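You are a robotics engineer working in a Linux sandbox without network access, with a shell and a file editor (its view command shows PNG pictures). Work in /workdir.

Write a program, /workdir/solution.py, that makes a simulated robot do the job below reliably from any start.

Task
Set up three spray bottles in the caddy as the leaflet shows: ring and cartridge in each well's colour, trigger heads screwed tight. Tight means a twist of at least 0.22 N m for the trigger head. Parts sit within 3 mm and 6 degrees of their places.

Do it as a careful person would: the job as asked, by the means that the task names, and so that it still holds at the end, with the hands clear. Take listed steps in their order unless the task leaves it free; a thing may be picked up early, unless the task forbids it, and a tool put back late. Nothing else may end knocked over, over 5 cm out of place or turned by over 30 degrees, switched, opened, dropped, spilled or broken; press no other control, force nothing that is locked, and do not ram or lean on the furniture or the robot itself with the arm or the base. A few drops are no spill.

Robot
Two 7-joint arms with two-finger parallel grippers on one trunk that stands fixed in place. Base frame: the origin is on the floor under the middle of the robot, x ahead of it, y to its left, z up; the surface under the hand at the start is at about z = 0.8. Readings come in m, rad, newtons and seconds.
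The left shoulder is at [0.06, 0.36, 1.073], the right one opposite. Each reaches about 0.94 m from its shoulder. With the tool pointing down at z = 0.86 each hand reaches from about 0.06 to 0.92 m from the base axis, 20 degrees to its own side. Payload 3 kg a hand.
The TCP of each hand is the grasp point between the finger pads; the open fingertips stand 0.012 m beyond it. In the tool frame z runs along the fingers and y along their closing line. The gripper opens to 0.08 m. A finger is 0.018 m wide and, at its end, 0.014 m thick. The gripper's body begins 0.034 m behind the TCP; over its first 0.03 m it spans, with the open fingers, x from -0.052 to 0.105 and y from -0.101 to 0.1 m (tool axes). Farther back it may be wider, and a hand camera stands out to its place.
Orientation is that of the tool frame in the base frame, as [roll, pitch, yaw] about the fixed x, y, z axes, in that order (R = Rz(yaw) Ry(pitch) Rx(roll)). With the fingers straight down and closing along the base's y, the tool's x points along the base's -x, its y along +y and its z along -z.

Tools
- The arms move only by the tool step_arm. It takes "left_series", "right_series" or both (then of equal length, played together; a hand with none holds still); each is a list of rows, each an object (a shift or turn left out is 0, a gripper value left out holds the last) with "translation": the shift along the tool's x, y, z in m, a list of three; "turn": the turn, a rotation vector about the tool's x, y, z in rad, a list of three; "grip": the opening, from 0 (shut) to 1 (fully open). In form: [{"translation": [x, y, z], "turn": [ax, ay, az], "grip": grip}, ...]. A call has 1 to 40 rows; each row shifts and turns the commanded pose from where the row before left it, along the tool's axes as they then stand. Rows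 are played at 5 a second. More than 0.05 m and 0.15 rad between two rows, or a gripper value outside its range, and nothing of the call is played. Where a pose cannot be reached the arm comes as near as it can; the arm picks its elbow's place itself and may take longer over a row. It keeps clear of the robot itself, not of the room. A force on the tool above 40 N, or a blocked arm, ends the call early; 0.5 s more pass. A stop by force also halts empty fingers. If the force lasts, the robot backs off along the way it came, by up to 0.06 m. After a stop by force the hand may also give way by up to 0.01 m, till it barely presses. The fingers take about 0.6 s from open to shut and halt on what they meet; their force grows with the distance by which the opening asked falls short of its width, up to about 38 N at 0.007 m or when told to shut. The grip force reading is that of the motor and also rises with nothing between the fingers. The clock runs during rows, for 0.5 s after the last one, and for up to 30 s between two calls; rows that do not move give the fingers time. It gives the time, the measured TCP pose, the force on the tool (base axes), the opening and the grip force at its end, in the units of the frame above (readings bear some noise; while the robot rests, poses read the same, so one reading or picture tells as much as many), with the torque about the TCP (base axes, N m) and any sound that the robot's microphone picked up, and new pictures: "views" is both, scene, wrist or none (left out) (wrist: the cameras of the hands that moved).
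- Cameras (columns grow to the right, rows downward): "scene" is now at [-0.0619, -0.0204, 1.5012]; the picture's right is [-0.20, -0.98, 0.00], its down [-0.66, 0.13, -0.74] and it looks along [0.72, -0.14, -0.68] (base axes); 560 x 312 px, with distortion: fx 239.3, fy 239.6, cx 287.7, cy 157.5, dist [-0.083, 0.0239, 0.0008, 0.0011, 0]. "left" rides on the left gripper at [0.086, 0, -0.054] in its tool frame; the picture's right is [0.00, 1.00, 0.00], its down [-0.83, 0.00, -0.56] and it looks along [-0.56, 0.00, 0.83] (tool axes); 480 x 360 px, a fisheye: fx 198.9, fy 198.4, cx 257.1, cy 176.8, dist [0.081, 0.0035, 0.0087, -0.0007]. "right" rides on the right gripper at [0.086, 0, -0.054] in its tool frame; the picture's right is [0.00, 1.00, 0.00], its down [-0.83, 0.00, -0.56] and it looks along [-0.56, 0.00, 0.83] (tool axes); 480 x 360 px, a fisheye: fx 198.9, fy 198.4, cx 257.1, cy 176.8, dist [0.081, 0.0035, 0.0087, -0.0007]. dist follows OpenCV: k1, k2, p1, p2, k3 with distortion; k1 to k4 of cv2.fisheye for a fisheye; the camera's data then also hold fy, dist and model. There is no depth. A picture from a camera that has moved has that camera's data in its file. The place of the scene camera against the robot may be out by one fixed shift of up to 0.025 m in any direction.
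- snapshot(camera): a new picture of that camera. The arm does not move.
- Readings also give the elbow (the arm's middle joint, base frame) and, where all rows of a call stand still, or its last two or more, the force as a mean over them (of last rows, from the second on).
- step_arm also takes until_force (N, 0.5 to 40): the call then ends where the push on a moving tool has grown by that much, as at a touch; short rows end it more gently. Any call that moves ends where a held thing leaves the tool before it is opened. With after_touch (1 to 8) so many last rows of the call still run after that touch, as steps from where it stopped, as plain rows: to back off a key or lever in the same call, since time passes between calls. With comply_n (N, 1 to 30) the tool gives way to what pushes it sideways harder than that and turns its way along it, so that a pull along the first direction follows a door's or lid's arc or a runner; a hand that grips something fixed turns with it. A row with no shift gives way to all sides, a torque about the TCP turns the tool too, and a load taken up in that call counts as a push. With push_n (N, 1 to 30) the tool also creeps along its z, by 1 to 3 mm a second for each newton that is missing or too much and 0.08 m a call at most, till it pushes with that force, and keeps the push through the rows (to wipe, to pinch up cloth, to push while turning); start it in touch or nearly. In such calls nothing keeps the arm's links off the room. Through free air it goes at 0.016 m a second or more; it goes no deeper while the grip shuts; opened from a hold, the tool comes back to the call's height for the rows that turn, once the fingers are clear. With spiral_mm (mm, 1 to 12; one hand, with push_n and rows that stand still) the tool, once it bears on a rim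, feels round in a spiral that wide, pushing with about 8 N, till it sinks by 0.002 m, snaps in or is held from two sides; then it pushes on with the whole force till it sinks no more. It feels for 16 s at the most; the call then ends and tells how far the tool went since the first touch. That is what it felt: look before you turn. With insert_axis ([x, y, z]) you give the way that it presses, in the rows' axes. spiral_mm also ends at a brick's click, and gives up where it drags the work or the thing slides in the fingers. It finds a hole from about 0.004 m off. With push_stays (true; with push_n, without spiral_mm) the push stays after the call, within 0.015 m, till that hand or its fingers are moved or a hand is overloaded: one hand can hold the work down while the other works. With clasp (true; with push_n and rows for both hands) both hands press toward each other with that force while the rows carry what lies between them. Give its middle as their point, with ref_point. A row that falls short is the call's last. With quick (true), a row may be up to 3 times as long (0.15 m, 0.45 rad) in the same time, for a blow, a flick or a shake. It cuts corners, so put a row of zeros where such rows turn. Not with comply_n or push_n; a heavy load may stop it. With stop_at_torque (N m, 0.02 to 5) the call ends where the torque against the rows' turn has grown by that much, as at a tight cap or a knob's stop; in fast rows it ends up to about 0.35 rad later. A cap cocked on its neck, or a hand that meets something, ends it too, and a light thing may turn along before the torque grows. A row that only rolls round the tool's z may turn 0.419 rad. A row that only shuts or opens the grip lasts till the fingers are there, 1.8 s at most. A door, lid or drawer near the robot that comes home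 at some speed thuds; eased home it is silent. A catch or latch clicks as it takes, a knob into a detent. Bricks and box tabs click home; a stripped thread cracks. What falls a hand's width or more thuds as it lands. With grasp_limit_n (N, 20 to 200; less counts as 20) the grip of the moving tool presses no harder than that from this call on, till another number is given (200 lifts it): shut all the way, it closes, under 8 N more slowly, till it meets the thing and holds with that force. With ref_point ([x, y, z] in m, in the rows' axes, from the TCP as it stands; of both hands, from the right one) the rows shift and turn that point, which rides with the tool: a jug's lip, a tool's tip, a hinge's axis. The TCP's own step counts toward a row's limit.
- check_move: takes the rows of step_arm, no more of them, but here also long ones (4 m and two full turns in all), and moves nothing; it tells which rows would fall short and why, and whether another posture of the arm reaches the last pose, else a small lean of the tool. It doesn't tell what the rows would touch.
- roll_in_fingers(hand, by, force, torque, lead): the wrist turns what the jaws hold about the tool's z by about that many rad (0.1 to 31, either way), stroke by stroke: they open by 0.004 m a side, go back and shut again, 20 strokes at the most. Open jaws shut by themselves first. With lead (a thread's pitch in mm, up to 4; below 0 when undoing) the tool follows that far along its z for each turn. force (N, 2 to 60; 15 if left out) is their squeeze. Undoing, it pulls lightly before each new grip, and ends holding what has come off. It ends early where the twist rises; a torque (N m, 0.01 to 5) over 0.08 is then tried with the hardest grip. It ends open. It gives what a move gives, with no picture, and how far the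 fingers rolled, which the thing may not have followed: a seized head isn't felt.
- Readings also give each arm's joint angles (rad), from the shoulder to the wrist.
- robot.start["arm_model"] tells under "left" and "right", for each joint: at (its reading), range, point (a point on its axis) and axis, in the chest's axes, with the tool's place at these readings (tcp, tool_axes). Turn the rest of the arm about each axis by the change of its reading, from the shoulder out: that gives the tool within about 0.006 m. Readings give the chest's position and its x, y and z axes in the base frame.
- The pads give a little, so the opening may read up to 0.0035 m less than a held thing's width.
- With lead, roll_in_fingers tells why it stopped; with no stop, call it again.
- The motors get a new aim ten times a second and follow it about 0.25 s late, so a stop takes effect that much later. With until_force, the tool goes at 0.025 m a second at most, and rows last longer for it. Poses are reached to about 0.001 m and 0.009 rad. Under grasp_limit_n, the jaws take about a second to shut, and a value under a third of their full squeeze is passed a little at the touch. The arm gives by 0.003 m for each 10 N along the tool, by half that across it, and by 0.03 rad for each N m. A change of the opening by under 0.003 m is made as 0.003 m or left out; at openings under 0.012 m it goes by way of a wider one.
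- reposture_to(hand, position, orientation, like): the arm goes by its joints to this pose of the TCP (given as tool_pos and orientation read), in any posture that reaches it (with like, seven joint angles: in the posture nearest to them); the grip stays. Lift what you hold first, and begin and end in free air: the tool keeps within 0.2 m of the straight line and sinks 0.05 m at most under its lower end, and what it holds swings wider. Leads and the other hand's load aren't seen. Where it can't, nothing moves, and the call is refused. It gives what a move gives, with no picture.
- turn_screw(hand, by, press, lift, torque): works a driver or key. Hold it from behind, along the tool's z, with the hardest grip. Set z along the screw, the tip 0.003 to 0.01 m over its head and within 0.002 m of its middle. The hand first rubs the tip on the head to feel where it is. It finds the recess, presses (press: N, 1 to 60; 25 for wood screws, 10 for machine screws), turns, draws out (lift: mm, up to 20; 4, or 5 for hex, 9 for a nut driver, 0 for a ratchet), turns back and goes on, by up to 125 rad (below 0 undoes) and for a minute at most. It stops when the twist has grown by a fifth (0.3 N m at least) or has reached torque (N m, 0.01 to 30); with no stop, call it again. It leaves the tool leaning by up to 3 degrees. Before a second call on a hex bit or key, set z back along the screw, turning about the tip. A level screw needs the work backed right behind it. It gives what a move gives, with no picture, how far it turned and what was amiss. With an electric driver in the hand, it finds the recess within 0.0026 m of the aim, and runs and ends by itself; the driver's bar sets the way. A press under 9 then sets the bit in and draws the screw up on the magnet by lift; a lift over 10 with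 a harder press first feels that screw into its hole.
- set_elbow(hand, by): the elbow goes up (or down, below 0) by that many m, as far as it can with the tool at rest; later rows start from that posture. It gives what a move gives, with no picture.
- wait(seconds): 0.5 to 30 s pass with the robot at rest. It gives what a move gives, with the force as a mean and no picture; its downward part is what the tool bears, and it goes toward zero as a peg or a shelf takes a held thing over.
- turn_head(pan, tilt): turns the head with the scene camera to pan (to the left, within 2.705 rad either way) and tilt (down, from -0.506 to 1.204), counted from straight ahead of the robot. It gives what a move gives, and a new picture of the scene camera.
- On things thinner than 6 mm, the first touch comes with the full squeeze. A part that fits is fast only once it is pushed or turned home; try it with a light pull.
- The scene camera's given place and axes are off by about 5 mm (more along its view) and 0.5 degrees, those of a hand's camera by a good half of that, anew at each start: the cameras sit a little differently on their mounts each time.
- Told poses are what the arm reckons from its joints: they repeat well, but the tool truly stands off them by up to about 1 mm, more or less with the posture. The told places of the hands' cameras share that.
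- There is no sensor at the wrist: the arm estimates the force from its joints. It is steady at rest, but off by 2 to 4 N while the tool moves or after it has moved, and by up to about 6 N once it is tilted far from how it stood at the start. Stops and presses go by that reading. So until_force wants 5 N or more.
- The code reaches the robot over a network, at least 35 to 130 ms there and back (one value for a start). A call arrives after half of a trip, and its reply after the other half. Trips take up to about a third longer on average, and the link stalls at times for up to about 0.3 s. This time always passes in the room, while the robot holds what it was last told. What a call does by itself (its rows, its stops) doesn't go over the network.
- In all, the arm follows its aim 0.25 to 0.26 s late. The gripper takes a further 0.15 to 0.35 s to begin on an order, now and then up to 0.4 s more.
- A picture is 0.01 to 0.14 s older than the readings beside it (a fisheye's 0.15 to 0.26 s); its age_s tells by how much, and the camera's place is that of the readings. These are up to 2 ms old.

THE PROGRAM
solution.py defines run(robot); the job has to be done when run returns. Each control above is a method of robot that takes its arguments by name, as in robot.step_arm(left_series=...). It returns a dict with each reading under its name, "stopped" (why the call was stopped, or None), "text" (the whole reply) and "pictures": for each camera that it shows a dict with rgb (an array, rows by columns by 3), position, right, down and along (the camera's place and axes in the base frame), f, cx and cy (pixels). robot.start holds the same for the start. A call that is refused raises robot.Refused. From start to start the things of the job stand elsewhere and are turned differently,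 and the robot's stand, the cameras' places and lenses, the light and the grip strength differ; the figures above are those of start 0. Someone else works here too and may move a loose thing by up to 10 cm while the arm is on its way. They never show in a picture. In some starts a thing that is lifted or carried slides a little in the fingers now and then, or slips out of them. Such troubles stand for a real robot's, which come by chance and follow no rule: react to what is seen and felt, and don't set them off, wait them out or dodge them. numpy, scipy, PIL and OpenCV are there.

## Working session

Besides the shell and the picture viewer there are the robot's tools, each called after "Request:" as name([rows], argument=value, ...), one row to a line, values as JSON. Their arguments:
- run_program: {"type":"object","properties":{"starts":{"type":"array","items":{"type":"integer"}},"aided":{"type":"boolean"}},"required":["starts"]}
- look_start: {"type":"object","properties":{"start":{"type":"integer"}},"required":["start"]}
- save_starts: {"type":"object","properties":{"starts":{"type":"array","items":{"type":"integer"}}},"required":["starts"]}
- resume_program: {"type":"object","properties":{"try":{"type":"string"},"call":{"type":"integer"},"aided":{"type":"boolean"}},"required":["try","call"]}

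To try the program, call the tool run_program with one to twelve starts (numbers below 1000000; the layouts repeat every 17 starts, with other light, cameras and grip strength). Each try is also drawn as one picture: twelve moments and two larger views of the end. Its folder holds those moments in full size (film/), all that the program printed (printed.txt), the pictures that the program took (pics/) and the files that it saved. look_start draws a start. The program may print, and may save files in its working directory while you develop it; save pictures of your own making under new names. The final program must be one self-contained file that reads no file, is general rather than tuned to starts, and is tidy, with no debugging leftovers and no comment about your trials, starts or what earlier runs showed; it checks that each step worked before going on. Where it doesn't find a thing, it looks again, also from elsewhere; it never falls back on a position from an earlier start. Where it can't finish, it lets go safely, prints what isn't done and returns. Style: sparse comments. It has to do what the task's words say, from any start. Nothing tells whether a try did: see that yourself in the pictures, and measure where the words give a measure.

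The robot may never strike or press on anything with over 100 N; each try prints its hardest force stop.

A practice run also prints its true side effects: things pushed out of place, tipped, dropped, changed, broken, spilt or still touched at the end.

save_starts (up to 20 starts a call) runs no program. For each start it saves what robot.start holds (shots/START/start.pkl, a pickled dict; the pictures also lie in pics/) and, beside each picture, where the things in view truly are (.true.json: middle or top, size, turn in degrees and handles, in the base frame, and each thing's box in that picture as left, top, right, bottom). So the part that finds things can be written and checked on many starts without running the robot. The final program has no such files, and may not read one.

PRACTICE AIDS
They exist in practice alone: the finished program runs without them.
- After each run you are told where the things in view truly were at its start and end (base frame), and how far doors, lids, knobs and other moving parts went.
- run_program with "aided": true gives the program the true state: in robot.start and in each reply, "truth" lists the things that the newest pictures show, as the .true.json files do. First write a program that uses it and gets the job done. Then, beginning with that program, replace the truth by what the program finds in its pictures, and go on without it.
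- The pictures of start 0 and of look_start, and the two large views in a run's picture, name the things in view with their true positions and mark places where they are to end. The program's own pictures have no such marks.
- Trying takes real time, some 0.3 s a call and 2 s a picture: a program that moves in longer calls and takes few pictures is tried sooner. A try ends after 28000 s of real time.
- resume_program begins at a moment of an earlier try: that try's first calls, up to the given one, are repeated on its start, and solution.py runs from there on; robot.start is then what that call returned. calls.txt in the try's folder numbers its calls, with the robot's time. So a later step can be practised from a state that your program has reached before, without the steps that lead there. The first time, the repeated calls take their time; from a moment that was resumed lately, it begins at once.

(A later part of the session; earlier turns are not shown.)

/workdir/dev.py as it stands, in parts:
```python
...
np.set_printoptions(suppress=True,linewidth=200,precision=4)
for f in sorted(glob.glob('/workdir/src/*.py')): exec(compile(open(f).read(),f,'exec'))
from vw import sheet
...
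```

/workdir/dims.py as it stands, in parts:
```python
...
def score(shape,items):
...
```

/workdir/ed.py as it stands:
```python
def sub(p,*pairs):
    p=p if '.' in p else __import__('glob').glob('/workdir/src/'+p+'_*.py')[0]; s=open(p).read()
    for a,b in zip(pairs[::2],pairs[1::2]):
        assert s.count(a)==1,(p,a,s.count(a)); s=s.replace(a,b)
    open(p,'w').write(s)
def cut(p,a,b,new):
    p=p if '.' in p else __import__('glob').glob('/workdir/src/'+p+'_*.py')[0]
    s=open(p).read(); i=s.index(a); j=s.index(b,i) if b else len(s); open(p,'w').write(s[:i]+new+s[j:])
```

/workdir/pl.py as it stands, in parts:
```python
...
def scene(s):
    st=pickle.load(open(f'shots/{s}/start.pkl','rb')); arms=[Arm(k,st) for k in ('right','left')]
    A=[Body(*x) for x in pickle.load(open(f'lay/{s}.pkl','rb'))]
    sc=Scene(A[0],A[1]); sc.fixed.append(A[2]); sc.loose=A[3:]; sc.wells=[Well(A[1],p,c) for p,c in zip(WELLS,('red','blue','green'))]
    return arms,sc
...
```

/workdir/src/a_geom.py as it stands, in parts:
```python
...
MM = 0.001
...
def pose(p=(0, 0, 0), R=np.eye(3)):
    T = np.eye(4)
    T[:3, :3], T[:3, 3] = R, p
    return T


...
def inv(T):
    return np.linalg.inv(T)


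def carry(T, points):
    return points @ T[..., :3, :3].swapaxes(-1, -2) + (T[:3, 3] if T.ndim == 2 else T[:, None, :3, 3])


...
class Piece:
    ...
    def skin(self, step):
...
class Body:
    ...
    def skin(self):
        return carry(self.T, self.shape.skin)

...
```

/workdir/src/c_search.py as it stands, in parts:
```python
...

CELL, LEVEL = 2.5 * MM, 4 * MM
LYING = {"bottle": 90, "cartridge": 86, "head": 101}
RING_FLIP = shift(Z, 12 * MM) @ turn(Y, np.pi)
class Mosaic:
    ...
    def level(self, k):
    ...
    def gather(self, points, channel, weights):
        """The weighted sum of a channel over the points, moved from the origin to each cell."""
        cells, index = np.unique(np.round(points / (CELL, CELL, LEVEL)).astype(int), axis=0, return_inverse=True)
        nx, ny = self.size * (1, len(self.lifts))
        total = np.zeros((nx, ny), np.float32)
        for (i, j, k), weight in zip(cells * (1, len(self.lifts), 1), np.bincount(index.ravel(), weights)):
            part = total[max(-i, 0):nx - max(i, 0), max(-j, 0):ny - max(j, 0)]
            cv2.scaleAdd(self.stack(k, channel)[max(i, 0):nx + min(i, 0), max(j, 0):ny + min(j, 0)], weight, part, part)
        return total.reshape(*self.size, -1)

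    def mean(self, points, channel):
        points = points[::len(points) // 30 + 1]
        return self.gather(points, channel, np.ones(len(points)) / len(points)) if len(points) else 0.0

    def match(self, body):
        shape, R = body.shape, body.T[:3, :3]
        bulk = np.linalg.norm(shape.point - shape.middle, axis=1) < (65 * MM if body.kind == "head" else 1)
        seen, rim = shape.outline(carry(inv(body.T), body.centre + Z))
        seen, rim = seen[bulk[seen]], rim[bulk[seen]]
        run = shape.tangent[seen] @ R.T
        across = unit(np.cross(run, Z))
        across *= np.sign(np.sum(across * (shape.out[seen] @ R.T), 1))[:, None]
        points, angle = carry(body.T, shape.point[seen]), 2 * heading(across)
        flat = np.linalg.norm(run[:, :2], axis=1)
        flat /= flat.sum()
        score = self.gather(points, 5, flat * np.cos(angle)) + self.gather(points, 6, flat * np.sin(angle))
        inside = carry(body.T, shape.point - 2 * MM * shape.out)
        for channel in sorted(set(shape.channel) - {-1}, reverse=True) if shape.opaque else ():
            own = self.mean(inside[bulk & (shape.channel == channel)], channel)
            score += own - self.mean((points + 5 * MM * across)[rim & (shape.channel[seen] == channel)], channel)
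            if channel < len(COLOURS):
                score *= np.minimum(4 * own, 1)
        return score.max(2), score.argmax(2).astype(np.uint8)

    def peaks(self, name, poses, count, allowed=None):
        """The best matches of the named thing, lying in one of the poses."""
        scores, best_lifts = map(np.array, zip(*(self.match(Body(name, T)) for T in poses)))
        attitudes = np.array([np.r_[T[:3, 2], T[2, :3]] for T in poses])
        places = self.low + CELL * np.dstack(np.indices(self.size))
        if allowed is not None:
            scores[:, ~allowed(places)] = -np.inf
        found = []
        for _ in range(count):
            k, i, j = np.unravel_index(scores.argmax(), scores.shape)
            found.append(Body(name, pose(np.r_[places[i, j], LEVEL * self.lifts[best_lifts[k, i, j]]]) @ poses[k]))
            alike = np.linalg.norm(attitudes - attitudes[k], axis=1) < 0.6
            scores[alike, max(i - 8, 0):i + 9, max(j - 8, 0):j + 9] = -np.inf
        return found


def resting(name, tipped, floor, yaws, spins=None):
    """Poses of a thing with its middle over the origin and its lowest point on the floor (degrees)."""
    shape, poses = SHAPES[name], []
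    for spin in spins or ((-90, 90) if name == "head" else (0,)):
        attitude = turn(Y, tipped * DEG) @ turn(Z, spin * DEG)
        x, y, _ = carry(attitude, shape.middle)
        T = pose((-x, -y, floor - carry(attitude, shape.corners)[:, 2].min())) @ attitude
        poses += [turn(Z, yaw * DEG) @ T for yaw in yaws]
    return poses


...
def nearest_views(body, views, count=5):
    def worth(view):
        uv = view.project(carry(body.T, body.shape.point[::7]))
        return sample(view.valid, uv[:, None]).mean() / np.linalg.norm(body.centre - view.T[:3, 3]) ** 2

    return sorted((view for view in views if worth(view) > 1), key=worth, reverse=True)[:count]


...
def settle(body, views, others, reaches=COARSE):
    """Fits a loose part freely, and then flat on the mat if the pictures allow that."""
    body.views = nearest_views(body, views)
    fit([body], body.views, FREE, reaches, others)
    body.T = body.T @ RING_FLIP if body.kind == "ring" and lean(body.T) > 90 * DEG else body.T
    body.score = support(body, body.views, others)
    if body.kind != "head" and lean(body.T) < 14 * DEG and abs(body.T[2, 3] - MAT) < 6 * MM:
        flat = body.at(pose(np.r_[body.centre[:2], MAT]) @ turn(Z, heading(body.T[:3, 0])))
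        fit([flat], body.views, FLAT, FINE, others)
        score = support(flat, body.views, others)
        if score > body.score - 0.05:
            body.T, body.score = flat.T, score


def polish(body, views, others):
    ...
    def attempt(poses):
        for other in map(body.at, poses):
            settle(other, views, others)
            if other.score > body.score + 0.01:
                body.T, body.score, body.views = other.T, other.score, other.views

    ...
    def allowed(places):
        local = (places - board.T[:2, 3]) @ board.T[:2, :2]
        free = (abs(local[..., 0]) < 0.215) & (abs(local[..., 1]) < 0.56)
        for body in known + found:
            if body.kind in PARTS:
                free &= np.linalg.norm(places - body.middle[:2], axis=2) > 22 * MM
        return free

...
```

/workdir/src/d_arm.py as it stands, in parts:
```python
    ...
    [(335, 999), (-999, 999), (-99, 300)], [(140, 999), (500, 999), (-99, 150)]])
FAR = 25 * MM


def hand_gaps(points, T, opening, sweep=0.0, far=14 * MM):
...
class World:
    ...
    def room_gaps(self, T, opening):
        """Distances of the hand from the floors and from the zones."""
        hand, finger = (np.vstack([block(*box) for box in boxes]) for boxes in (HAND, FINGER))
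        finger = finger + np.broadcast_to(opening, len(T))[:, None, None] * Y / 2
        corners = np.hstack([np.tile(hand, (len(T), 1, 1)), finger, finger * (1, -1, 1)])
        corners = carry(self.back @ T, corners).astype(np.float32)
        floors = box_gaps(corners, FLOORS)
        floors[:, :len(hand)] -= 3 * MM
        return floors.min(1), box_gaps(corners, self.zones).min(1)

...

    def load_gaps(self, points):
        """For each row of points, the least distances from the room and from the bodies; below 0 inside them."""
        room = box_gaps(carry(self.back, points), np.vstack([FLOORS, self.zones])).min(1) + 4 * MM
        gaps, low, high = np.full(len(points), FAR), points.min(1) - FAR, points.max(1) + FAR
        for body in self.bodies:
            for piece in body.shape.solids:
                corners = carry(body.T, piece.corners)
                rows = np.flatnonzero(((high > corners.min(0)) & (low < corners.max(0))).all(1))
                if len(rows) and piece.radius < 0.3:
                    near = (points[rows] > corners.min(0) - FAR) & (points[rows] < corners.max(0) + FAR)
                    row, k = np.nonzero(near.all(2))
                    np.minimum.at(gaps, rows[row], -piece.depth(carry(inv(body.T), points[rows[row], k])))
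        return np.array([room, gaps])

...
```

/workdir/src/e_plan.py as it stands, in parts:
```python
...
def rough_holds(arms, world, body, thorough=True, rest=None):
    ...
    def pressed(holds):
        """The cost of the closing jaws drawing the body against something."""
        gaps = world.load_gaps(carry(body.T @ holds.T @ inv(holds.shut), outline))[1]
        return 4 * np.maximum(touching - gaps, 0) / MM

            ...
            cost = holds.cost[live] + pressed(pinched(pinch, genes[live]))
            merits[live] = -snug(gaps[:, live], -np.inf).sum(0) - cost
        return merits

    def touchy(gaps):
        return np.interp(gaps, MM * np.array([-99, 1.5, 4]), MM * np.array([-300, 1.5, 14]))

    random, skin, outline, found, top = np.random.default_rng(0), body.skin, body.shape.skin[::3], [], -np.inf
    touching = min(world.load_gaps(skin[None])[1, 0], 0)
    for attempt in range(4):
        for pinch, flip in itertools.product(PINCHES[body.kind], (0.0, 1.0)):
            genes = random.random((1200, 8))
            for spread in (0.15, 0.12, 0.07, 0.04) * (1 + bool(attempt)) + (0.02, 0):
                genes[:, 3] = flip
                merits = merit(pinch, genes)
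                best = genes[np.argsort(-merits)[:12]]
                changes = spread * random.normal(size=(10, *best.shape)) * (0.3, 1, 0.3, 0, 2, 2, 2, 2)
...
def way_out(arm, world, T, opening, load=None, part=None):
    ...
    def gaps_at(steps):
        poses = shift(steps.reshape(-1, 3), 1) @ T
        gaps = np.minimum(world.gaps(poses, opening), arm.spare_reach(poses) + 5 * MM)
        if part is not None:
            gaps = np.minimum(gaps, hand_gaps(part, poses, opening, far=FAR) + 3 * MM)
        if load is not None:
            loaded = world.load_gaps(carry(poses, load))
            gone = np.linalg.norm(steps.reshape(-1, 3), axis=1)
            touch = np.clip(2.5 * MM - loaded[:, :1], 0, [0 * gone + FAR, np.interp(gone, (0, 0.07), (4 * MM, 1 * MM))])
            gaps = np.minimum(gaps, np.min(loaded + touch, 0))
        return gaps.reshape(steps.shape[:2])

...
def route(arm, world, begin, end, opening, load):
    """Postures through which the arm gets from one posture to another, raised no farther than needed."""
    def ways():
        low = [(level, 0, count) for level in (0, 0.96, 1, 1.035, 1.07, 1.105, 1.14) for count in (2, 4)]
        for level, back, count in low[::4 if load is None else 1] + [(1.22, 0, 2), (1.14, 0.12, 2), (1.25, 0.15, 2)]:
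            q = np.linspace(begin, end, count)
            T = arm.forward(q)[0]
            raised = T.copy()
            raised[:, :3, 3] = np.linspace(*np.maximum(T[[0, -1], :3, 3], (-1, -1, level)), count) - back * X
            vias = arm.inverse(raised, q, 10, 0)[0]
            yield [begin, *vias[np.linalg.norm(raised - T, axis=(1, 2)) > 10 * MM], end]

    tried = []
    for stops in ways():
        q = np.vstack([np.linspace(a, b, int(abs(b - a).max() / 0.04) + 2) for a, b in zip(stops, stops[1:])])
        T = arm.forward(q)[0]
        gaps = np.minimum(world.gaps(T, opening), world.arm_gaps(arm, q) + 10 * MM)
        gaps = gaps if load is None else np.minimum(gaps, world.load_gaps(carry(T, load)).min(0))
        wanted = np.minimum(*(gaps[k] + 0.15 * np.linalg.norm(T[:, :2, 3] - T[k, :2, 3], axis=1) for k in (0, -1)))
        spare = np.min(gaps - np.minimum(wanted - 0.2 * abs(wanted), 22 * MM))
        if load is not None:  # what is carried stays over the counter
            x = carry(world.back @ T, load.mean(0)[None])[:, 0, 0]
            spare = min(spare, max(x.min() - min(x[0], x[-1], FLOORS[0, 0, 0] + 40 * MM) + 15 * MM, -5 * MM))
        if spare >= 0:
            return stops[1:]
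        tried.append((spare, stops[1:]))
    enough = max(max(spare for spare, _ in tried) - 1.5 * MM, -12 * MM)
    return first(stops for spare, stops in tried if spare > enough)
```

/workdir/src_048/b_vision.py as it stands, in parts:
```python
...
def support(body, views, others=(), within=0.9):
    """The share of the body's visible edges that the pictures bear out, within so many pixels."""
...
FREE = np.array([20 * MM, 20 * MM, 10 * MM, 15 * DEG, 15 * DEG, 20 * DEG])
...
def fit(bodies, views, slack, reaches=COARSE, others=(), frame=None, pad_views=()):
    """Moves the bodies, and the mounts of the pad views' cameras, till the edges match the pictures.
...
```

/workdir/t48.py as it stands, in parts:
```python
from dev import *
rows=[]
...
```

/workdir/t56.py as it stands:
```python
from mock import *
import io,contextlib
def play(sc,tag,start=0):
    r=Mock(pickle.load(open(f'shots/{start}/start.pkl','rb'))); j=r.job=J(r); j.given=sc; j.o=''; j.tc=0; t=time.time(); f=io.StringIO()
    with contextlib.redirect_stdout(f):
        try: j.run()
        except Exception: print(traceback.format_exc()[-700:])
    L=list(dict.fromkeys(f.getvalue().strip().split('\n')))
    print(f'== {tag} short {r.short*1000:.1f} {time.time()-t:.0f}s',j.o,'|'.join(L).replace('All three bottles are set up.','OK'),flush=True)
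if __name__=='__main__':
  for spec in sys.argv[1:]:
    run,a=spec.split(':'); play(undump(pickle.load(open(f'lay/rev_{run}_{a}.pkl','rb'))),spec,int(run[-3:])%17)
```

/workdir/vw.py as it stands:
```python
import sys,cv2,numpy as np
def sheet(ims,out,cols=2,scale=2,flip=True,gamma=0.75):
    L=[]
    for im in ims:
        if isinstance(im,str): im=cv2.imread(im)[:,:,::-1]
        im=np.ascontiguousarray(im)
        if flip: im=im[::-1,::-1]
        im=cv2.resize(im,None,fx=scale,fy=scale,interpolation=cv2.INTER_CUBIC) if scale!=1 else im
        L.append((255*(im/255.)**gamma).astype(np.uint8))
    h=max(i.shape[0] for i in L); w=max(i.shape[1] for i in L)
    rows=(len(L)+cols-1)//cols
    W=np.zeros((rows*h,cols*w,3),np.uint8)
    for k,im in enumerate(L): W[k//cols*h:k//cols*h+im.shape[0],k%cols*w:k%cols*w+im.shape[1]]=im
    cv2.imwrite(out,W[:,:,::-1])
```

```bash
cd /workdir; for s in 206 207 209 210 211 213 214 216; do echo "== $s"; tail -4 runs/048_start$s/log.txt | cut -c1-230; echo "printed: $(tail -3 runs/048_start$s/printed.txt)"; done; ls -l --time-style=full-iso runs/048_start*/log.txt runs/048_start*/start.pkl | awk '{print $7,$9}' | cut -c1-8,19- | sort; tail -2 m1.log | cut -c1-900
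```

```text
== 206
[293 584s c191]   track bottle #62 s0.65 d[-0.2 -0.3] -0.0 err[-0.2 -0.3 -0.3] tilt 0/0 yaw 180.0
[293 584s c191]   track bottle #62 s0.59 d[ 0.1 -0. ] 0.0 err[-0.5  0.6 -0.2] tilt 0/0 yaw 90.0
[293 584s c191] FOUND hH[ 102 -166]t102:0.74 rR[-165   -1]t0:0.76 rC[ 19 -70]t0:0.73 gC[-173 -303]t0:0.74 bR[-163  -85]t0:0.75 hH[ 71 232]t102:0.80 hH[ -84 -395]t102:0.67 gR[ 160 -281]t89:0.62 bC[  33 -364]t92:0.62 bB[ 42 521]t70:
[293 584s c225] TROUBLE no bottle is in reach
printed: Trying again: the right arm did not get there (stopped (right hand): the held thing left the tool; the commanded pose is now the measured one).
Trying again: no bottle is in reach.
Trying again: no bottle is in reach.
== 207
[312 620s c70]   SCREWED to -14.1
[314 656s c146]   slide off [ 0.5 -0.6 -5. ] [ 0.1  0.3 -1.4] [ 0.4  1.1 -2.8]
[316 664s c263]   track head #51 s0.65 d[0.5 0.1] -4.1 err[ 0.8 -0.3 -1.6] tilt 0/0 yaw -95.0
[316 664s c263]   track head #51 s0.65 d[-0.  0.] 0.0 err[ 0.8 -0.3 -1.6] tilt 0/0 yaw -95.0
printed: 
== 209
[267 617s c236] FOUND bC[ -10 -336]t0:0.72 bR[-166 -266]t31:0.74 rC[  12 -389]t0:0.69 hH[76 29]t101:0.69 gR[-150 -390]t26:0.73 gC[-120  -13]t0:0.60 hH[-108  105]t101:0.54 hH[  53 -282]t101:0.77 rR[ -11 -211]t0:0.72 missing ['bottl
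[307 706s c245]   track bottle #68 s0.17 d[ 0.4 -1.3] -0.0 err[ 1.1 98.3 -0.6] tilt 0/0 yaw 0.0
[307 706s c246]   track bottle #68 s0.45 d[-0.3 -0.1] -0.0 err[-0.5 -0.2 -0.5] tilt 0/0 yaw 0.0
[307 706s c246]   track bottle #68 s0.60 d[-0.2  0.5] 0.0 err[-0.   0.4 -0.4] tilt 0/0 yaw -180.0
printed: Trying again: the bottle is no longer where it was.
Trying again: the bottle is no longer where it was.
== 210
[339 685s c71]   twist 45 z0.9686 tq 0.22 w21.3
[340 687s c71]   tighten True steps 1 tq 0.56
[340 687s c73]   SCREWED to -8.8
[342 725s c135]   slide off [ 0.1 -0.4 -4.6] [-0.  -0.1 -1. ] [-0.1  0.   0.3]
printed: Trying again: the right arm did not get there (stopped (right hand): the held thing left the tool; the commanded pose is now the measured one).
== 211
[295 621s c65] PLAN head [ -44 -302   24] -> post [ 115 -120    4] right cost 4 rough False w36 o45 z103 tilt 16/85
[299 626s c65]   track head #49 s0.85 d[ 0.2 -0.3] -0.5 err[-0.1 -0.3 -0. ] tilt 101/101 yaw -163.0
[306 641s c263]   grip #50 w34.9 s0.75 tube 0.92 [ 0.2 -0.7 -0.2] [ 0.  -0.2  0.4] err[-0.1  0.2 -0.5] tilt 1/1 yaw -104.0
[306 641s c263]   track post #50 s0.69 d[-0.5  0.4] 0.0 
printed: 
== 213
[328 680s c64]   track head #56 s0.68 d[ 1.3 -0.4] 0.3 err[ 1.1 -0.3 -1.9] tilt 0/0 yaw -90.0
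[328 680s c64]   track head #56 s0.68 d[0. 0.] -0.0 err[ 1.1 -0.3 -1.9] tilt 0/0 yaw -90.0
[328 680s c71] PLAN head [ 124 -189   35] -> mat [-154 -207   39] right cost 8 rough True w4 o18 z74 tilt 10/30
[333 693s c75]   track head #57 s0.71 d[ 1.2 -0.6] -0.2 err[0.6 0.7 1.6] tilt 115/113 yaw 6.0
printed: Trying again: the right hand was stopped or lost its part on the way up.
Trying again: the right hand was stopped or lost its part on the way up.
== 214
[301 618s c52] PLAN head [ -64 -227   24] -> post [ 115 -120    4] right cost 4 rough False w36 o45 z103 tilt 16/85
[305 624s c52]   track head #50 s0.80 d[-0.1  0.5] 0.0 err[-0.  -0.2 -0. ] tilt 101/101 yaw -64.0
[314 643s c249]   grip #51 w35.0 s0.59 tube 0.84 [-0.3  0.2 -0.6] [-0.  -0.2 -0.1] err[-0.1 -0.   0.1] tilt 0/0 yaw -104.0
[314 643s c249]   track post #51 s0.61 d[0.6 0.5] -0.0 
printed: 
== 216
[291 594s c59]   slide off [-0.5  1.  -5.3] [-0.  -0.1 -0.5] [-0.4  1.1 -0.7]
[293 595s c59]   track head #48 s0.66 d[ 1.5 -1.3] 2.4 err[ 0.7 -0.2 -1.7] tilt 0/0 yaw -88.0
[293 595s c59]   track head #48 s0.66 d[ 0. -0.] 0.0 err[ 0.7 -0.2 -1.7] tilt 0/0 yaw -88.0
[293 595s c293] PLAN head [-140 -141   25] -> mat [ -85 -212   39] right cost 8 rough True w4 o16 z76 tilt 14/15
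printed: 
12:30:29 runs/048_start210/start.pkl
12:30:30 runs/048_start206/start.pkl
12:30:30 runs/048_start209/start.pkl
12:30:30 runs/048_start213/start.pkl
12:30:43 runs/048_start217/start.pkl
12:30:44 runs/048_start208/start.pkl
12:30:44 runs/048_start211/start.pkl
12:30:44 runs/048_start216/start.pkl
12:31:00 runs/048_start207/start.pkl
12:31:00 runs/048_start212/start.pkl
12:31:00 runs/048_start214/start.pkl
12:31:00 runs/048_start215/start.pkl
12:47:30 runs/048_start209/log.txt
12:47:46 runs/048_start206/log.txt
12:48:46 runs/048_start213/log.txt
12:59:56 runs/048_start210/log.txt
13:22:40 runs/048_start207/log.txt
13:22:50 runs/048_start211/log.txt
13:22:50 runs/048_start214/log.txt
13:22:53 runs/048_start216/log.txt
13:34:57 runs/048_start215/log.txt
13:35:42 runs/048_start217/log.txt
13:35:44 runs/048_start208/log.txt
13:46:20 runs/048_start212/log.txt
== 7 calls 291 short 0.0  85s (67)  hH(160,-132)>pPr c9g3.8; hH(-147,42)>m(5,-288)rR12 c11; hH(-70,-274)>pPr c4g4.2; hH(82,-33)>m(-126,-370)rR4 c57g-1.0; hH(-126,-293)>pPr c7g4.2; OK
== 8 calls 297 short 0.0  226s (190)  hH(74,155)>m(121,-225)rR4 c9g2.5; hH(54,-263)>pPr c4g3.8; hH(-142,157)>m(44,-131)rR12 c9; hH(70,-204)>pPr c3g3.8; hH(-106,75)>m(-45,-212)rR4 c9; hH(30,-225)>pPr c4g3.8; OK
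```

```bash
cd /workdir; cat >> e57.py <<'E'
sub('c','CELL, LEVEL = 2.5 * MM, 4 * MM\n','CELL, LEVEL, STEPS = 2.5 * MM, 4 * MM, 96\n',
'''    """The views laid over each other on level planes: the tones and the doubled edge angle.
''','''    """The views laid over each other on level planes: five tones and the doubled edge angle, in whole steps.
''')
cut('c','        nx, ny = self.size * (1','    def mean(','''        nx, ny = self.size
        total = np.zeros((len(self.lifts), nx, ny), np.float32)
        for (i, j, k), weight in zip(cells, np.bincount(index.ravel(), weights) / STEPS):
            moved = np.s_[channel, max(i, 0):nx + min(i, 0), max(j, 0):ny + min(j, 0)]
            for lift, part in zip(self.lifts, total[:, max(-i, 0):nx - max(i, 0), max(-j, 0):ny - max(j, 0)]):
                cv2.scaleAdd(self.level(k + lift)[moved].astype(np.float32), weight, part, part)
        return total

''')
sub('c','        return score.max(2), score.argmax(2).astype(np.uint8)\n','        return score\n')
cut('c','    def peaks(','def resting(','''    def peaks(self, name, poses, count, allowed=None):
        """The best matches of the named thing, lying in one of the poses."""
        places = self.low + CELL * np.dstack(np.indices(self.size))
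        barred, matches, found = np.zeros(self.size, bool) if allowed is None else ~allowed(places), [], []
        for T in poses:
            scores = self.match(Body(name, T))
            best = np.where(barred, -np.inf, scores.max(0))
            for _ in range(min(count, 8)):
                i, j = np.unravel_index(best.argmax(), best.shape)
                lift = self.lifts[scores[:, i, j].argmax()]
                matches.append((best[i, j], pose(np.r_[places[i, j], LEVEL * lift]) @ T, places[i, j]))
                best[max(i - 8, 0):i + 9, max(j - 8, 0):j + 9] = -np.inf
        scores, poses, places = map(np.array, zip(*matches))
        attitudes = np.hstack([poses[:, :3, 2], poses[:, 2, :3]])
        while len(found) < count and scores[k := scores.argmax()] > -np.inf:
            found.append(Body(name, poses[k]))
            alike = np.linalg.norm(attitudes - attitudes[k], axis=1) < 0.6
            scores[alike & (abs(places - places[k]).max(1) < 8.5 * CELL)] = -np.inf
        return found


''')
sub('c','''    body.views = nearest_views(body, views)
    fit([body], body.views, FREE, reaches, others)
''','''    views = nearest_views(body, views)
    fit([body], views, FREE, reaches, others)
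''','support(body, body.views, others)','support(body, views, others)','fit([flat], body.views,','fit([flat], views,','support(flat, body.views, others)','support(flat, views, others)',
'body.T, body.score, body.views = other.T, other.score, other.views','body.T, body.score = other.T, other.score')
E
python e57.py; export OMP_NUM_THREADS=1; time python t57.py; mkdir -p /tmp/old/src; cp src_045/*.py /tmp/old/src; sed "s#/workdir/src/#/tmp/old/src/#" dev.py > dev_old.py; sed 's/from dev import/from dev_old import/' t57.py > t58.py; time python t58.py
```

```text
libs 77
loaded 86 86
views 183 187
search 6 214 225
gc 214
fallen 214 225
gc 214
libs 77
loaded 85 85
views 183 186
search 6 195 359
gc 195
fallen 207 359
gc 207
real	0m30.360s
user	0m30.644s
sys	0m0.488s

real	0m31.865s
user	0m32.182s
sys	0m0.424s
```

```bash
cd /workdir; cat > t59.py <<'E'
import tracemalloc,resource,collections
from t56 import *
import dev
P=collections.defaultdict(float)
def wrap_(owner,n):
    old=getattr(owner,n)
    def f(*a,**k):
        tracemalloc.reset_peak(); b=tracemalloc.get_traced_memory()[0]; r=old(*a,**k); P[n]=max(P[n],(tracemalloc.get_traced_memory()[1]-b)/1e6); return r
    setattr(owner,n,f)
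for n in ('room_gaps','load_gaps','arm_gaps'): wrap_(World,n)
for n in ('hand_gaps','layby'): wrap_(dev,n)
tracemalloc.start()
for s in map(int,sys.argv[1:]): play(scene(s)[1],s,s)
print({k:round(v) for k,v in P.items()},resource.getrusage(0).ru_maxrss//1024)
E
export OMP_NUM_THREADS=1; (python t59.py 4 > o1.txt 2>&1 &); python t59.py 7 | cut -c1-200; cat o1.txt | cut -c1-200; for s in 208 212 215 217; do ls -la runs/048_start$s/dev.pkl; done
```

```text
== 7 short 0.0 136s  hH(160,-132)>pPr c9g3.8; hH(-147,42)>m(5,-288)rR12 c11; hH(-70,-274)>pPr c4g4.2; hH(82,-33)>m(-126,-370)rR4 c57g-1.0; hH(-126,-293)>pPr c7g4.2; OK
{'room_gaps': 34, 'hand_gaps': 13, 'arm_gaps': 1, 'load_gaps': 217, 'layby': 3} 397
== 4 short 0.0 126s  hH(156,4)>m(-113,-146)rR12 c40g0.5; bB(154,189)>m(-110,229)lR27 c3g3.8; hH(-64,-206)>pPr c17g4.0; hH(102,-116)>wr c14; hH(-4,371)>m(7,376)lR4 c23g4.8; hH(-19,304)>pPr c18g3.7; hH(
{'room_gaps': 34, 'hand_gaps': 14, 'arm_gaps': 1, 'load_gaps': 358, 'layby': 4} 531
-rw-r--r-- 1 agent agent 18544436 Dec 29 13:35 runs/048_start208/dev.pkl
-rw-r--r-- 1 agent agent 34236585 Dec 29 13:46 runs/048_start212/dev.pkl
-rw-r--r-- 1 agent agent 18392947 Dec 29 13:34 runs/048_start215/dev.pkl
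-rw-r--r-- 1 agent agent 15924654 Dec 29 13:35 runs/048_start217/dev.pkl
```

```bash
cd /workdir; cat > e58.py <<'E'
from ed import *
sub('d','''    def load_gaps(self, points):
        """For each row of points, the least distances from the room and from the bodies; below 0 inside them."""
''','''    def load_gaps(self, T, load):
        """For the load at each pose, the least distances from the room and from the bodies; below 0 inside them."""
        if len(T) > BATCH:
            return np.hstack([self.load_gaps(T[k:k + BATCH], load) for k in range(0, len(T), BATCH)])
        points = carry(T, load)
''','''        """Distances of the hand from the floors and from the zones."""
''','''        """Distances of the hand from the floors and from the zones."""
''','FAR = 25 * MM\n','FAR = 25 * MM\nBATCH = 128\n')
sub('e','world.load_gaps(carry(body.T @ holds.T @ inv(holds.shut), outline))[1]','world.load_gaps(body.T @ holds.T @ inv(holds.shut), outline)[1]',
'world.load_gaps(skin[None])[1, 0]','world.load_gaps(body.T[None], body.shape.skin)[1, 0]','world.load_gaps(carry(poses, load))','world.load_gaps(poses, load)','world.load_gaps(carry(T, load))','world.load_gaps(T, load)')
E
python e58.py; grep -n "load_gaps" src/*.py hook.py ex/drop.py | cut -c1-120; export OMP_NUM_THREADS=1; (python t59.py 4 > o1.txt 2>&1 &); python t59.py 7 | cut -c1-200; cat o1.txt | cut -c1-200; for s in 206 209 213 210; do echo == $s; grep -h "PLAN\|TROUBLE\|FOUND" runs/048_start$s/log.txt | cut -c1-260 | tail -22; done
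```

```text
src/d_arm.py:161:    def load_gaps(self, T, load):
src/d_arm.py:164:            return np.hstack([self.load_gaps(T[k:k + BATCH], load) for k in range(0, len(T), BATCH)])
src/e_plan.py:103:        gaps = world.load_gaps(body.T @ holds.T @ inv(holds.shut), outline)[1]
src/e_plan.py:130:    touching = min(world.load_gaps(body.T[None], body.shape.skin)[1, 0], 0)
src/e_plan.py:357:            loaded = world.load_gaps(poses, load)
src/e_plan.py:426:        gaps = gaps if load is None else np.minimum(gaps, world.load_gaps(T, load).min(0))
== 7 short 0.0 126s  hH(160,-132)>pPr c9g3.8; hH(-147,42)>m(5,-288)rR12 c11; hH(-70,-274)>pPr c4g4.2; hH(82,-33)>m(-126,-370)rR4 c57g-1.0; hH(-126,-293)>pPr c7g4.2; OK
{'room_gaps': 34, 'hand_gaps': 13, 'arm_gaps': 1, 'load_gaps': 26, 'layby': 3} 137
== 4 short 0.0 114s  hH(156,4)>m(-113,-146)rR12 c40g0.5; bB(154,189)>m(-110,229)lR27 c3g3.8; hH(-64,-206)>pPr c17g4.0; hH(102,-116)>wr c14; hH(-4,371)>m(7,376)lR4 c23g4.8; hH(-19,304)>pPr c18g3.7; hH(
{'room_gaps': 34, 'hand_gaps': 14, 'arm_gaps': 1, 'load_gaps': 32, 'layby': 4} 143
== 206
[44 66s c15] FOUND hH[ 115 -165]t102:0.78 gR[ 159 -279]t0:0.75 rR[-150    0]t0:0.75 rC[ 35 -69]t0:0.74 gC[-157 -302]t0:0.74 bR[-148  -84]t0:0.72 hH[ -68 -394]t102:0.72 hH[152 -35]t102:0.72 bB[ -5 227]t0:0.69 bC[  16 -360]t0:0.68 bB[141 213]t0:0.63 bB[ -1 370]t
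[44 66s c29] PLAN head [152 -35  25] -> mat [-133 -127   39] right cost 16 rough True w4 o18 z15 tilt 3/9
[78 141s c33] TROUBLE the head does not go into its place
[96 162s c35] TROUBLE the head does not go into its place
[118 189s c37] TROUBLE the head does not go into its place
[136 210s c38] TROUBLE the head does not go into its place
[142 225s c40] TROUBLE the right arm did not get there (stopped (right hand): the held thing left the tool; the commanded pose is now the measured one)
[156 244s c84] FOUND hH[ 115 -165]t102:0.78 gR[ 159 -279]t0:0.75 rR[-150    0]t0:0.75 rC[ 19 -71]t0:0.73 gC[-157 -302]t0:0.74 bR[-148  -84]t0:0.72 hH[ -68 -394]t102:0.72 bB[ -5 227]t0:0.69 bC[  16 -360]t0:0.68 bB[ -1 370]t0:0.62 hH[ 72 232]t101:0.76 missing ['
[211 376s c141] FOUND hH[ 102 -166]t101:0.76 rR[-165   -1]t0:0.76 rC[ 19 -70]t0:0.70 gC[-173 -303]t0:0.74 bR[-163  -85]t0:0.75 bB[-18 226]t0:0.47 bB[-15 369]t0:0.62 hH[ 71 232]t101:0.76 hH[ -84 -395]t102:0.75 gR[ 161 -282]t90:0.64 bC[  34 -365]t87:0.62 bB[ 41 
[211 376s c145] PLAN bottle [-18 226  58] -> well [ -50 -101    4] right cost 1 rough False w49 o66 z82 tilt 0/0
[232 448s c146] PLAN bottle [-15 369  58] -> well [-49  99   4] left cost 1 rough False w49 o66 z82 tilt 0/0
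[252 488s c182] TROUBLE no bottle is in reach
[293 584s c191] FOUND hH[ 102 -166]t102:0.74 rR[-165   -1]t0:0.76 rC[ 19 -70]t0:0.73 gC[-173 -303]t0:0.74 bR[-163  -85]t0:0.75 hH[ 71 232]t102:0.80 hH[ -84 -395]t102:0.67 gR[ 160 -281]t89:0.62 bC[  33 -364]t92:0.62 bB[ 42 521]t70:0.45 missing [] fixed 2
[293 584s c225] TROUBLE no bottle is in reach
== 209
[77 171s c76] FOUND bC[ -10 -336]t0:0.79 rR[104 -59]t0:0.75 bR[-165 -266]t31:0.75 hH[-112 -163]t102:0.72 rC[  12 -389]t0:0.70 hH[76 29]t101:0.67 gR[-150 -390]t27:0.72 gC[-120  -13]t0:0.62 hH[-109  106]t101:0.52 bB[ 96 273]t0:0.40 bB[ 11 327]t0:0.43 bB[-131  33
[77 171s c101] PLAN head [-112 -163   20] -> mat [ -22 -265   39] right cost 26 rough True w4 o20 z73 tilt 9/23
[94 241s c114] PLAN red ring [104 -59   6] -> mat [ -10 -210    0] right cost 9 rough True w7 o22 z17 tilt 5/4
[112 284s c116] PLAN bottle [-131  331   55] -> well [ -35 -100    4] right cost 1 rough False w49 o66 z82 tilt 2/0
[118 294s c116] TROUBLE the bottle is no longer where it was
[135 323s c146] FOUND bC[ -10 -336]t0:0.79 bR[-165 -266]t31:0.75 rC[  12 -389]t0:0.70 hH[76 29]t101:0.67 gR[-150 -390]t27:0.72 gC[-120  -13]t0:0.62 hH[-109  106]t101:0.52 bB[ 96 273]t0:0.40 bB[ 11 327]t0:0.48 hH[  45 -307]t101:0.72 rR[ -11 -211]t0:0.75 missing
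[205 502s c201] FOUND bC[ -10 -336]t0:0.72 bR[-166 -266]t31:0.74 rC[  12 -389]t0:0.69 hH[76 29]t101:0.69 gR[-150 -390]t26:0.73 gC[-120  -13]t0:0.60 hH[-108  105]t101:0.54 bB[ 96 273]t0:0.43 hH[  53 -282]t101:0.77 rR[ -11 -211]t0:0.72 bB[ 12 327]t0:0.44 bB[-131
[205 502s c203] PLAN bottle [-131  331   55] -> well [-36 -96   4] right cost 1 rough False w49 o66 z82 tilt 1/0
[225 541s c204] PLAN bottle [ 12 327  58] -> well [-35   4   4] right cost 1 rough False w49 o66 z82 tilt 0/0
[243 576s c204] PLAN bottle [ 96 273  58] -> well [-35 104   4] left cost 2 rough False w49 o66 z82 tilt 0/0
[249 586s c205] TROUBLE the bottle is no longer where it was
[267 617s c236] FOUND bC[ -10 -336]t0:0.72 bR[-166 -266]t31:0.74 rC[  12 -389]t0:0.69 hH[76 29]t101:0.69 gR[-150 -390]t26:0.73 gC[-120  -13]t0:0.60 hH[-108  105]t101:0.54 hH[  53 -282]t101:0.77 rR[ -11 -211]t0:0.72 missing ['bottle'] fixed 2
== 213
[45 69s c17] FOUND rC[ -95 -299]t0:0.84 hH[ 123 -190]t115:0.84 gR[ 118 -313]t0:0.82 bC[130 -86]t0:0.80 gC[-106 -372]t0:0.79 hH[  51 -411]t89:0.78 rR[-170 -119]t24:0.78 hH[-148  -12]t107:0.76 bR[-142   60]t0:0.66 bB[101  81]t0:0.63 bB[-105  363]t0:0.62 bB[151 2
[45 69s c29] PLAN bottle [151 245  58] -> well [-35 100   4] left cost 1 rough False w49 o66 z82 tilt 0/0
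[64 131s c34] PLAN bottle [-105  363   58] -> well [-35   1   4] left cost 1 rough False w49 o66 z82 tilt 0/0
[82 171s c40] PLAN bottle [101  81  58] -> well [-35 -99   4] right cost 4 rough False w49 o66 z82 tilt 0/0
[90 202s c44] TROUBLE the right hand was stopped or lost its part on the way up
[108 235s c46] FOUND rC[ -95 -299]t0:0.84 hH[ 123 -189]t115:0.84 gR[ 118 -313]t0:0.82 bC[130 -87]t1:0.82 gC[-106 -372]t0:0.79 hH[  51 -410]t89:0.78 rR[-170 -119]t24:0.78 hH[-148  -12]t107:0.76 bR[-142   60]t0:0.66 bB[104  63]t0:0.72 missing [] fixed 2
[108 235s c46] PLAN bottle [104  63  58] -> well [ -35 -100    4] right cost 4 rough False w49 o66 z86 tilt 15/15
[126 272s c48] PLAN green ring [ 118 -313    7] -> well [-35 -99  91] right cost 3 rough False w44 o58 z14 tilt 0/0
[144 306s c50] PLAN blue ring [-142   60    7] -> well [-35   1  91] right cost 6 rough False w44 o58 z17 tilt 30/30
[165 342s c51] PLAN red ring [-170 -119    3] -> well [-35 100  91] right cost 7 rough False w44 o58 z16 tilt 24/0
[184 382s c53] PLAN green cartridge [-106 -372   25] -> well [ -35 -100   89] right cost 2 rough False w28 o42 z48 tilt 0/0
[204 418s c54] PLAN red cartridge [ -95 -299   25] -> well [-35 100  88] right cost 2 rough False w28 o42 z48 tilt 0/0
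[210 432s c54] TROUBLE the right hand was stopped or lost its part on the way up
[226 459s c56] FOUND hH[ 124 -189]t115:0.84 bC[130 -86]t1:0.82 hH[  52 -410]t89:0.78 hH[-148  -12]t107:0.76 rC[ -95 -299]t0:0.81 missing [] fixed 2
[226 459s c56] PLAN red cartridge [ -95 -299   25] -> well [-35 101  88] right cost 2 rough False w28 o42 z48 tilt 0/0
[245 496s c57] PLAN blue cartridge [130 -86  24] -> well [-35   1  88] right cost 7 rough False w28 o42 z48 tilt 16/15
[264 531s c59] PLAN head [-148  -12   26] -> post [ 115 -120    4] right cost 6 rough False w36 o45 z103 tilt 27/85
[290 584s c62] PLAN head [ 102 -118   81] -> well [-36   1  18] right cost 1 rough False w21 o44 z149 tilt 0/0
[328 680s c71] PLAN head [ 124 -189   35] -> mat [-154 -207   39] right cost 8 rough True w4 o18 z74 tilt 10/30
== 210
[46 68s c16] FOUND bR[ 74 -27]t0:0.82 gC[-149 -367]t0:0.80 hH[-149  -64]t102:0.79 hH[39 77]t102:0.79 rC[ 143 -227]t0:0.78 rR[  17 -386]t0:0.76 bC[ 145 -161]t0:0.75 bB[ 15 328]t0:0.74 hH[162 -84]t112:0.75 bB[107 252]t0:0.73 gR[ -89 -396]t29:0.70 bB[107 166]t0:0
[46 68s c29] PLAN bottle [107 166  58] -> well [-35   0   4] right cost 1 rough False w49 o66 z82 tilt 0/0
[65 137s c31] PLAN bottle [107 252  58] -> well [ -35 -100    4] right cost 1 rough False w49 o66 z82 tilt 0/0
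[73 153s c31] TROUBLE the right arm did not get there (stopped (right hand): the held thing left the tool; the commanded pose is now the measured one)
[89 180s c36] FOUND bR[ 74 -27]t0:0.82 gC[-150 -368]t0:0.80 hH[-150  -64]t102:0.79 hH[39 77]t101:0.80 rC[ 142 -227]t0:0.78 rR[  17 -386]t0:0.76 bC[ 144 -161]t0:0.75 bB[ 15 327]t0:0.74 hH[162 -84]t112:0.75 gR[ -89 -396]t29:0.70 bB[186 151]t99:0.61 missing [] fi
[89 180s c36] PLAN bottle [ 15 327  58] -> well [ -35 -100    4] right cost 1 rough False w49 o66 z82 tilt 0/0
[109 220s c42] PLAN bottle [186 151  18] -> mat [-146  330   25] right cost 31 rough True w49 o67 z14 tilt 44/54
[129 265s c43] PLAN bottle [-88 309  25] -> well [-35 100   4] right cost 4 rough False w49 o66 z77 tilt 30/60
[149 301s c45] PLAN red ring [  17 -386    7] -> well [-35 101  91] right cost 3 rough False w44 o58 z14 tilt 0/0
[169 335s c46] PLAN green ring [ -89 -396    4] -> well [ -36 -100   91] right cost 3 rough False w44 o58 z14 tilt 29/0
[189 370s c47] PLAN blue ring [ 74 -27   7] -> well [-34   0  91] right cost 8 rough False w44 o58 z16 tilt 15/15
[213 409s c49] PLAN red cartridge [ 142 -227   25] -> well [-35 101  89] right cost 2 rough False w28 o42 z48 tilt 0/0
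[233 443s c50] PLAN green cartridge [-150 -368   25] -> well [ -36 -100   89] right cost 2 rough False w28 o42 z48 tilt 0/0
[250 473s c51] PLAN blue cartridge [ 144 -161   25] -> well [-35   0  89] right cost 3 rough False w28 o42 z48 tilt 15/15
[267 505s c61] PLAN head [-150  -64   25] -> mat [ -45 -212   39] right cost 12 rough False w36 o45 z100 tilt 13/14
[285 549s c63] PLAN head [  32 -226   24] -> post [ 115 -120    4] right cost 4 rough False w36 o45 z103 tilt 16/85
[308 598s c66] PLAN head [ 102 -116   81] -> well [-34   1  18] right cost 1 rough False w21 o44 z149 tilt 0/0
```

```bash
cd /workdir; sed -n 1,75p runs/048_start206/log.txt | cut -c1-210; cat mont.py sh.py
```

```text
[44 66s c15] FOUND hH[ 115 -165]t102:0.78 gR[ 159 -279]t0:0.75 rR[-150    0]t0:0.75 rC[ 35 -69]t0:0.74 gC[-157 -302]t0:0.74 bR[-148  -84]t0:0.72 hH[ -68 -394]t102:0.72 hH[152 -35]t102:0.72 bB[ -5 227]t0:0.69 bC
[44 66s c29] PLAN head [152 -35  25] -> mat [-133 -127   39] right cost 16 rough True w4 o18 z15 tilt 3/9
[51 105s c29]   track head #11 s0.63 d[ 0.5 -0.2] -0.1 err[-0.  -0.5  1.2] tilt 102/101 yaw -118.0
[54 107s c29]   track head #12 s0.66 d[ 0.3 -0.3] -0.1 err[-0.2 -0.6  1.2] tilt 102/101 yaw -118.0
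[65 128s c33]   stop: step_arm stopped in row 3 (right hand): F; the 
[65 129s c33]   slide off [ 3.   3.8 88.9] [ 0.2 -0.2  0. ] [-0.5  0.2 -0.7]
[65 129s c33]   enter left 86.9 w3.2 err[ 26.4 -16.   36.9] tilt 101/150 yaw -121.0
[66 130s c33]   slide off [0.4 2.2 5.2] [-0.2 -0.3  0.1] [-0.6  3.6  8.3]
[69 131s c33]   stop: step_arm stopped in row 2 (right hand): F; the 
[69 132s c33]   slide off [ 1.   1.4 84.7] [-0.4 -0.1  0. ] [-0.2  0.3  0.4]
[69 132s c33]   enter left 82.7 w3.2 err[ 22.6 -20.3  33.6] tilt 101/148 yaw -103.0
[70 134s c33]   slide off [-0.5  0.9  4.5] [0.  0.1 0.1] [-0.6  2.5 10.2]
[73 135s c33]   stop: step_arm stopped in row 2 (right hand): F; the 
[73 136s c33]   slide off [-0.8 -0.3 84.4] [0.1 0.1 0. ] [0.5 0.9 2.4]
[73 136s c33]   enter left 82.4 w3.2 err[ 22.4 -19.2  32.4] tilt 101/148 yaw -103.0
[74 137s c33]   slide off [0.1 1.2 3.7] [-0.3  0.1 -0.1] [-1.   0.   9.5]
[77 138s c33]   stop: step_arm stopped in row 3 (right hand): F; the 
[77 140s c33]   slide off [ 0.5 -0.  83.5] [-0.1 -0.1 -0.2] [ 1.1 -1.9  2. ]
[77 140s c33]   enter left 81.5 w3.2 err[ 23.  -19.1  31.8] tilt 101/147 yaw -102.0
[78 141s c33]   slide off [-0.1  0.5  3.3] [0.1 0.1 0.1] [-2.1 -0.6 10.1]
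[78 141s c33] TROUBLE the head does not go into its place
[79 144s c33]   slide off [-0.4 -1.4 -3.5] [ 0.4 -0.   0.1] [-0.2  0.  -1.2]
[83 150s c34]   stop: step_arm stopped in row 3 (right hand): F; the 
[83 151s c34]   slide off [ 1.4 -0.  82.3] [ 0.1  0.  -0.4] [1.6 0.7 1.5]
[83 151s c34]   enter left 80.3 w3.2 err[ -6.1 -29.   32. ] tilt 101/146 yaw -160.0
[84 152s c34]   slide off [-1.4  0.7  2.1] [ 0.2 -0.1  0.6] [0.7 2.  4.1]
[87 153s c34]   stop: step_arm stopped in row 3 (right hand): F; the 
[87 154s c34]   slide off [-1.2  0.5 80.6] [-0.1 -0.   0.7] [-0.3  0.6 -1.3]
[87 154s c34]   enter left 78.6 w3.2 err[ -5.7 -28.   30.9] tilt 101/146 yaw -159.0
[91 156s c34]   stop: step_arm stopped in row 3 (right hand): F; the 
[91 158s c34]   slide off [ 0.5 -0.3 79.6] [ 0.  -0.1 -0.2] [ 0.7  0.  -0.1]
[91 158s c34]   enter left 77.6 w3.2 err[ -6.  -26.9  30.7] tilt 101/144 yaw -160.0
[92 159s c34]   slide off [-1.5 -0.2  0.8] [-0.  -0.2 -0.2] [ 0.1  1.2 -0.6]
[95 160s c35]   stop: step_arm stopped in row 3 (right hand): F; the 
[95 161s c35]   slide off [-0.  -0.1 79.2] [ 0.  -0.1 -0.2] [ 1.3 -0.2 -0.3]
[95 161s c35]   enter left 77.2 w3.2 err[ -5.7 -26.8  29.6] tilt 101/143 yaw -161.0
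[96 162s c35] TROUBLE the head does not go into its place
[105 177s c36]   stop: step_arm stopped in row 2 (right hand): F; the 
[105 178s c36]   slide off [-0.2 -0.1 81.8] [ 0.1 -0.4 -0.4] [-0.3  1.3  2.1]
[105 178s c36]   enter left 79.8 w3.2 err[ 6.6 28.3 31.2] tilt 101/146 yaw 18.0
[106 180s c36]   slide off [-0.4  0.3  1.9] [-0.3  0.2  0.2] [-2.  -2.5  5.1]
[109 181s c36]   stop: step_arm stopped in row 2 (right hand): F; the 
[109 182s c36]   slide off [-0.4  0.1 81.8] [-0.3  0.3  0.2] [-0.4 -0.6  0.4]
[109 182s c36]   enter left 79.8 w3.2 err[ 6.6 27.7 30.5] tilt 101/146 yaw 19.0
[113 184s c36]   stop: step_arm stopped in row 2 (right hand): F; the 
[113 185s c36]   slide off [ 0.4 -0.4 80.6] [0.2 0.1 0.3] [-1.  -1.6  0.3]
[113 185s c36]   enter left 78.6 w3.2 err[ 6.8 27.7 29.8] tilt 101/145 yaw 19.0
[117 187s c37]   stop: step_arm stopped in row 2 (right hand): F; the 
[117 188s c37]   slide off [-0.1  0.3 80.7] [ 0.2  0.2 -0.2] [ 0.3 -1.   1.6]
[117 188s c37]   enter left 78.7 w3.2 err[ 6.6 28.1 29.9] tilt 101/145 yaw 19.0
[118 189s c37] TROUBLE the head does not go into its place
[123 197s c38]   stop: step_arm stopped in row 3 (right hand): F; the 
[123 198s c38]   slide off [-0.5  1.5 82.4] [-0.  -0.4 -0.3] [-0.2 -0.3  3.7]
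[123 198s c38]   enter left 80.4 w3.2 err[24.7 19.7 31.8] tilt 101/147 yaw -20.0
[124 200s c38]   slide off [-0.3 -1.   2.7] [0.1 0.2 0.5] [-1.8 -1.3  7.4]
[127 201s c38]   stop: step_arm stopped in row 3 (right hand): F; the 
[127 202s c38]   slide off [ 0.5 -0.9 82.5] [-0.1  0.3  0.5] [ 0.3 -0.7  0.4]
[127 202s c38]   enter left 80.5 w3.2 err[24.5 19.  30.5] tilt 101/148 yaw -19.0
[128 203s c38]   slide off [-0.3 -0.5  1.8] [-0.   0.2 -0.4] [-0.6 -2.9  4.5]
[131 204s c38]   stop: step_arm stopped in row 2 (right hand): F; the 
[131 205s c38]   slide off [-0.4 -0.  81.6] [-0.1  0.1 -0.4] [ 1.6 -2.2  0.5]
[131 205s c38]   enter left 79.6 w3.2 err[24.  17.8 30.7] tilt 101/147 yaw -20.0
[132 206s c38]   slide off [ 0.2 -0.7  1.3] [0.2 0.2 0. ] [-0.7 -3.3  3.9]
[135 207s c38]   stop: step_arm stopped in row 3 (right hand): F; the 
[135 208s c38]   slide off [-0.5 -0.1 80.9] [ 0.2 -0.3 -0.1] [ 0.3 -2.4  2.5]
[135 208s c38]   enter left 78.9 w3.2 err[24.1 18.  30.4] tilt 101/147 yaw -20.0
[136 210s c38] TROUBLE the head does not go into its place
[137 213s c38]   slide off [ 0.6 -1.  -2. ] [ 0.2  0.1 -0.1] [-0.8  0.5 -1.1]
[142 223s c40]   stop: reposture_to stopped (right hand): the held thing left the tool; the commanded pose is now the measured heard: thud
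[142 225s c40] TROUBLE the right arm did not get there (stopped (right hand): the held thing left the tool; the commanded pose is now the measured one)
[156 244s c43]   track bottle #32 s0.21 d[-1.  -1.9] -0.0 err[ -31.5 -129.2    3.7] tilt 0/0 yaw 83.0
[156 244s c43]   track bottle #32 s0.19 d[-0.6 -0.2] 0.0 err[ -31.4 -227.4    3.7] tilt 0/0 yaw 83.0
[156 244s c84] FOUND hH[ 115 -165]t102:0.78 gR[ 159 -279]t0:0.75 rR[-150    0]t0:0.75 rC[ 19 -71]t0:0.73 gC[-157 -302]t0:0.74 bR[-148  -84]t0:0.72 hH[ -68 -394]t102:0.72 bB[ -5 227]t0:0.69 bC[  16 -360]t0:0.68 
[193 331s c93]   track bottle #42 s0.18 d[-0.  -1.8] -0.0 err[ -30.6 -128.9    3.7] tilt 0/0 yaw 83.0
[193 331s c93]   track bottle #42 s0.17 d[-2.9 -1.5] -0.0 err[ -33.8 -228.6    3.7] tilt 0/0 yaw 83.0
import sys,cv2,numpy as np,glob
run=sys.argv[1]; ids=[int(x) for x in sys.argv[2].split(',')]; k=float(sys.argv[3]) if len(sys.argv)>3 else 1; cols=int(sys.argv[4]) if len(sys.argv)>4 else 3
crop=[int(x) for x in sys.argv[5].split(',')] if len(sys.argv)>5 else None
d=glob.glob(f'runs/{run}*')[0]; ims=[]
for i in ids:
    im=cv2.imread(glob.glob(f'{d}/pics/{i:03d}_*.png')[0])
    if crop: im=im[crop[1]:crop[3],crop[0]:crop[2]]
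    im=cv2.resize(im,None,fx=k,fy=k,interpolation=cv2.INTER_CUBIC); im=(255*(im/255.)**0.75).astype(np.uint8); cv2.putText(im,f'#{i}',(4,16),0,.6,(0,255,255),2); ims.append(im)
while len(ims)%cols: ims.append(0*ims[0])
cv2.imwrite('v/a.png',np.vstack([np.hstack(ims[r:r+cols]) for r in range(0,len(ims),cols)]))
from dev import *
import sys
def show(run,ids,out='v/a.png',k=1.4,over=True,cols=3,crop=None):
    ims=[]
    for i in ids:
        v=shot(run,i); B=([v.scene.board]+v.scene.bodies()+([v.held] if v.held else [])) if (over and v.scene) else []
        im=draw(v,B,k=k,crop=crop); cv2.putText(im,f'#{i}',(4,16),0,.6,(255,255,0),2); ims.append(im)
    while len(ims)%cols: ims.append(0*ims[0])
    cv2.imwrite(out,np.vstack([np.hstack(ims[r:r+cols]) for r in range(0,len(ims),cols)])[...,::-1])
if __name__=='__main__':
    a=sys.argv; ids=[int(x) for x in a[2].split(',')]; show(a[1],ids,k=float(a[3]) if len(a)>3 else 1.4,over=(len(a)<5 or a[4]=='1'),cols=min(len(ids),int(a[5]) if len(a)>5 else 2))
```

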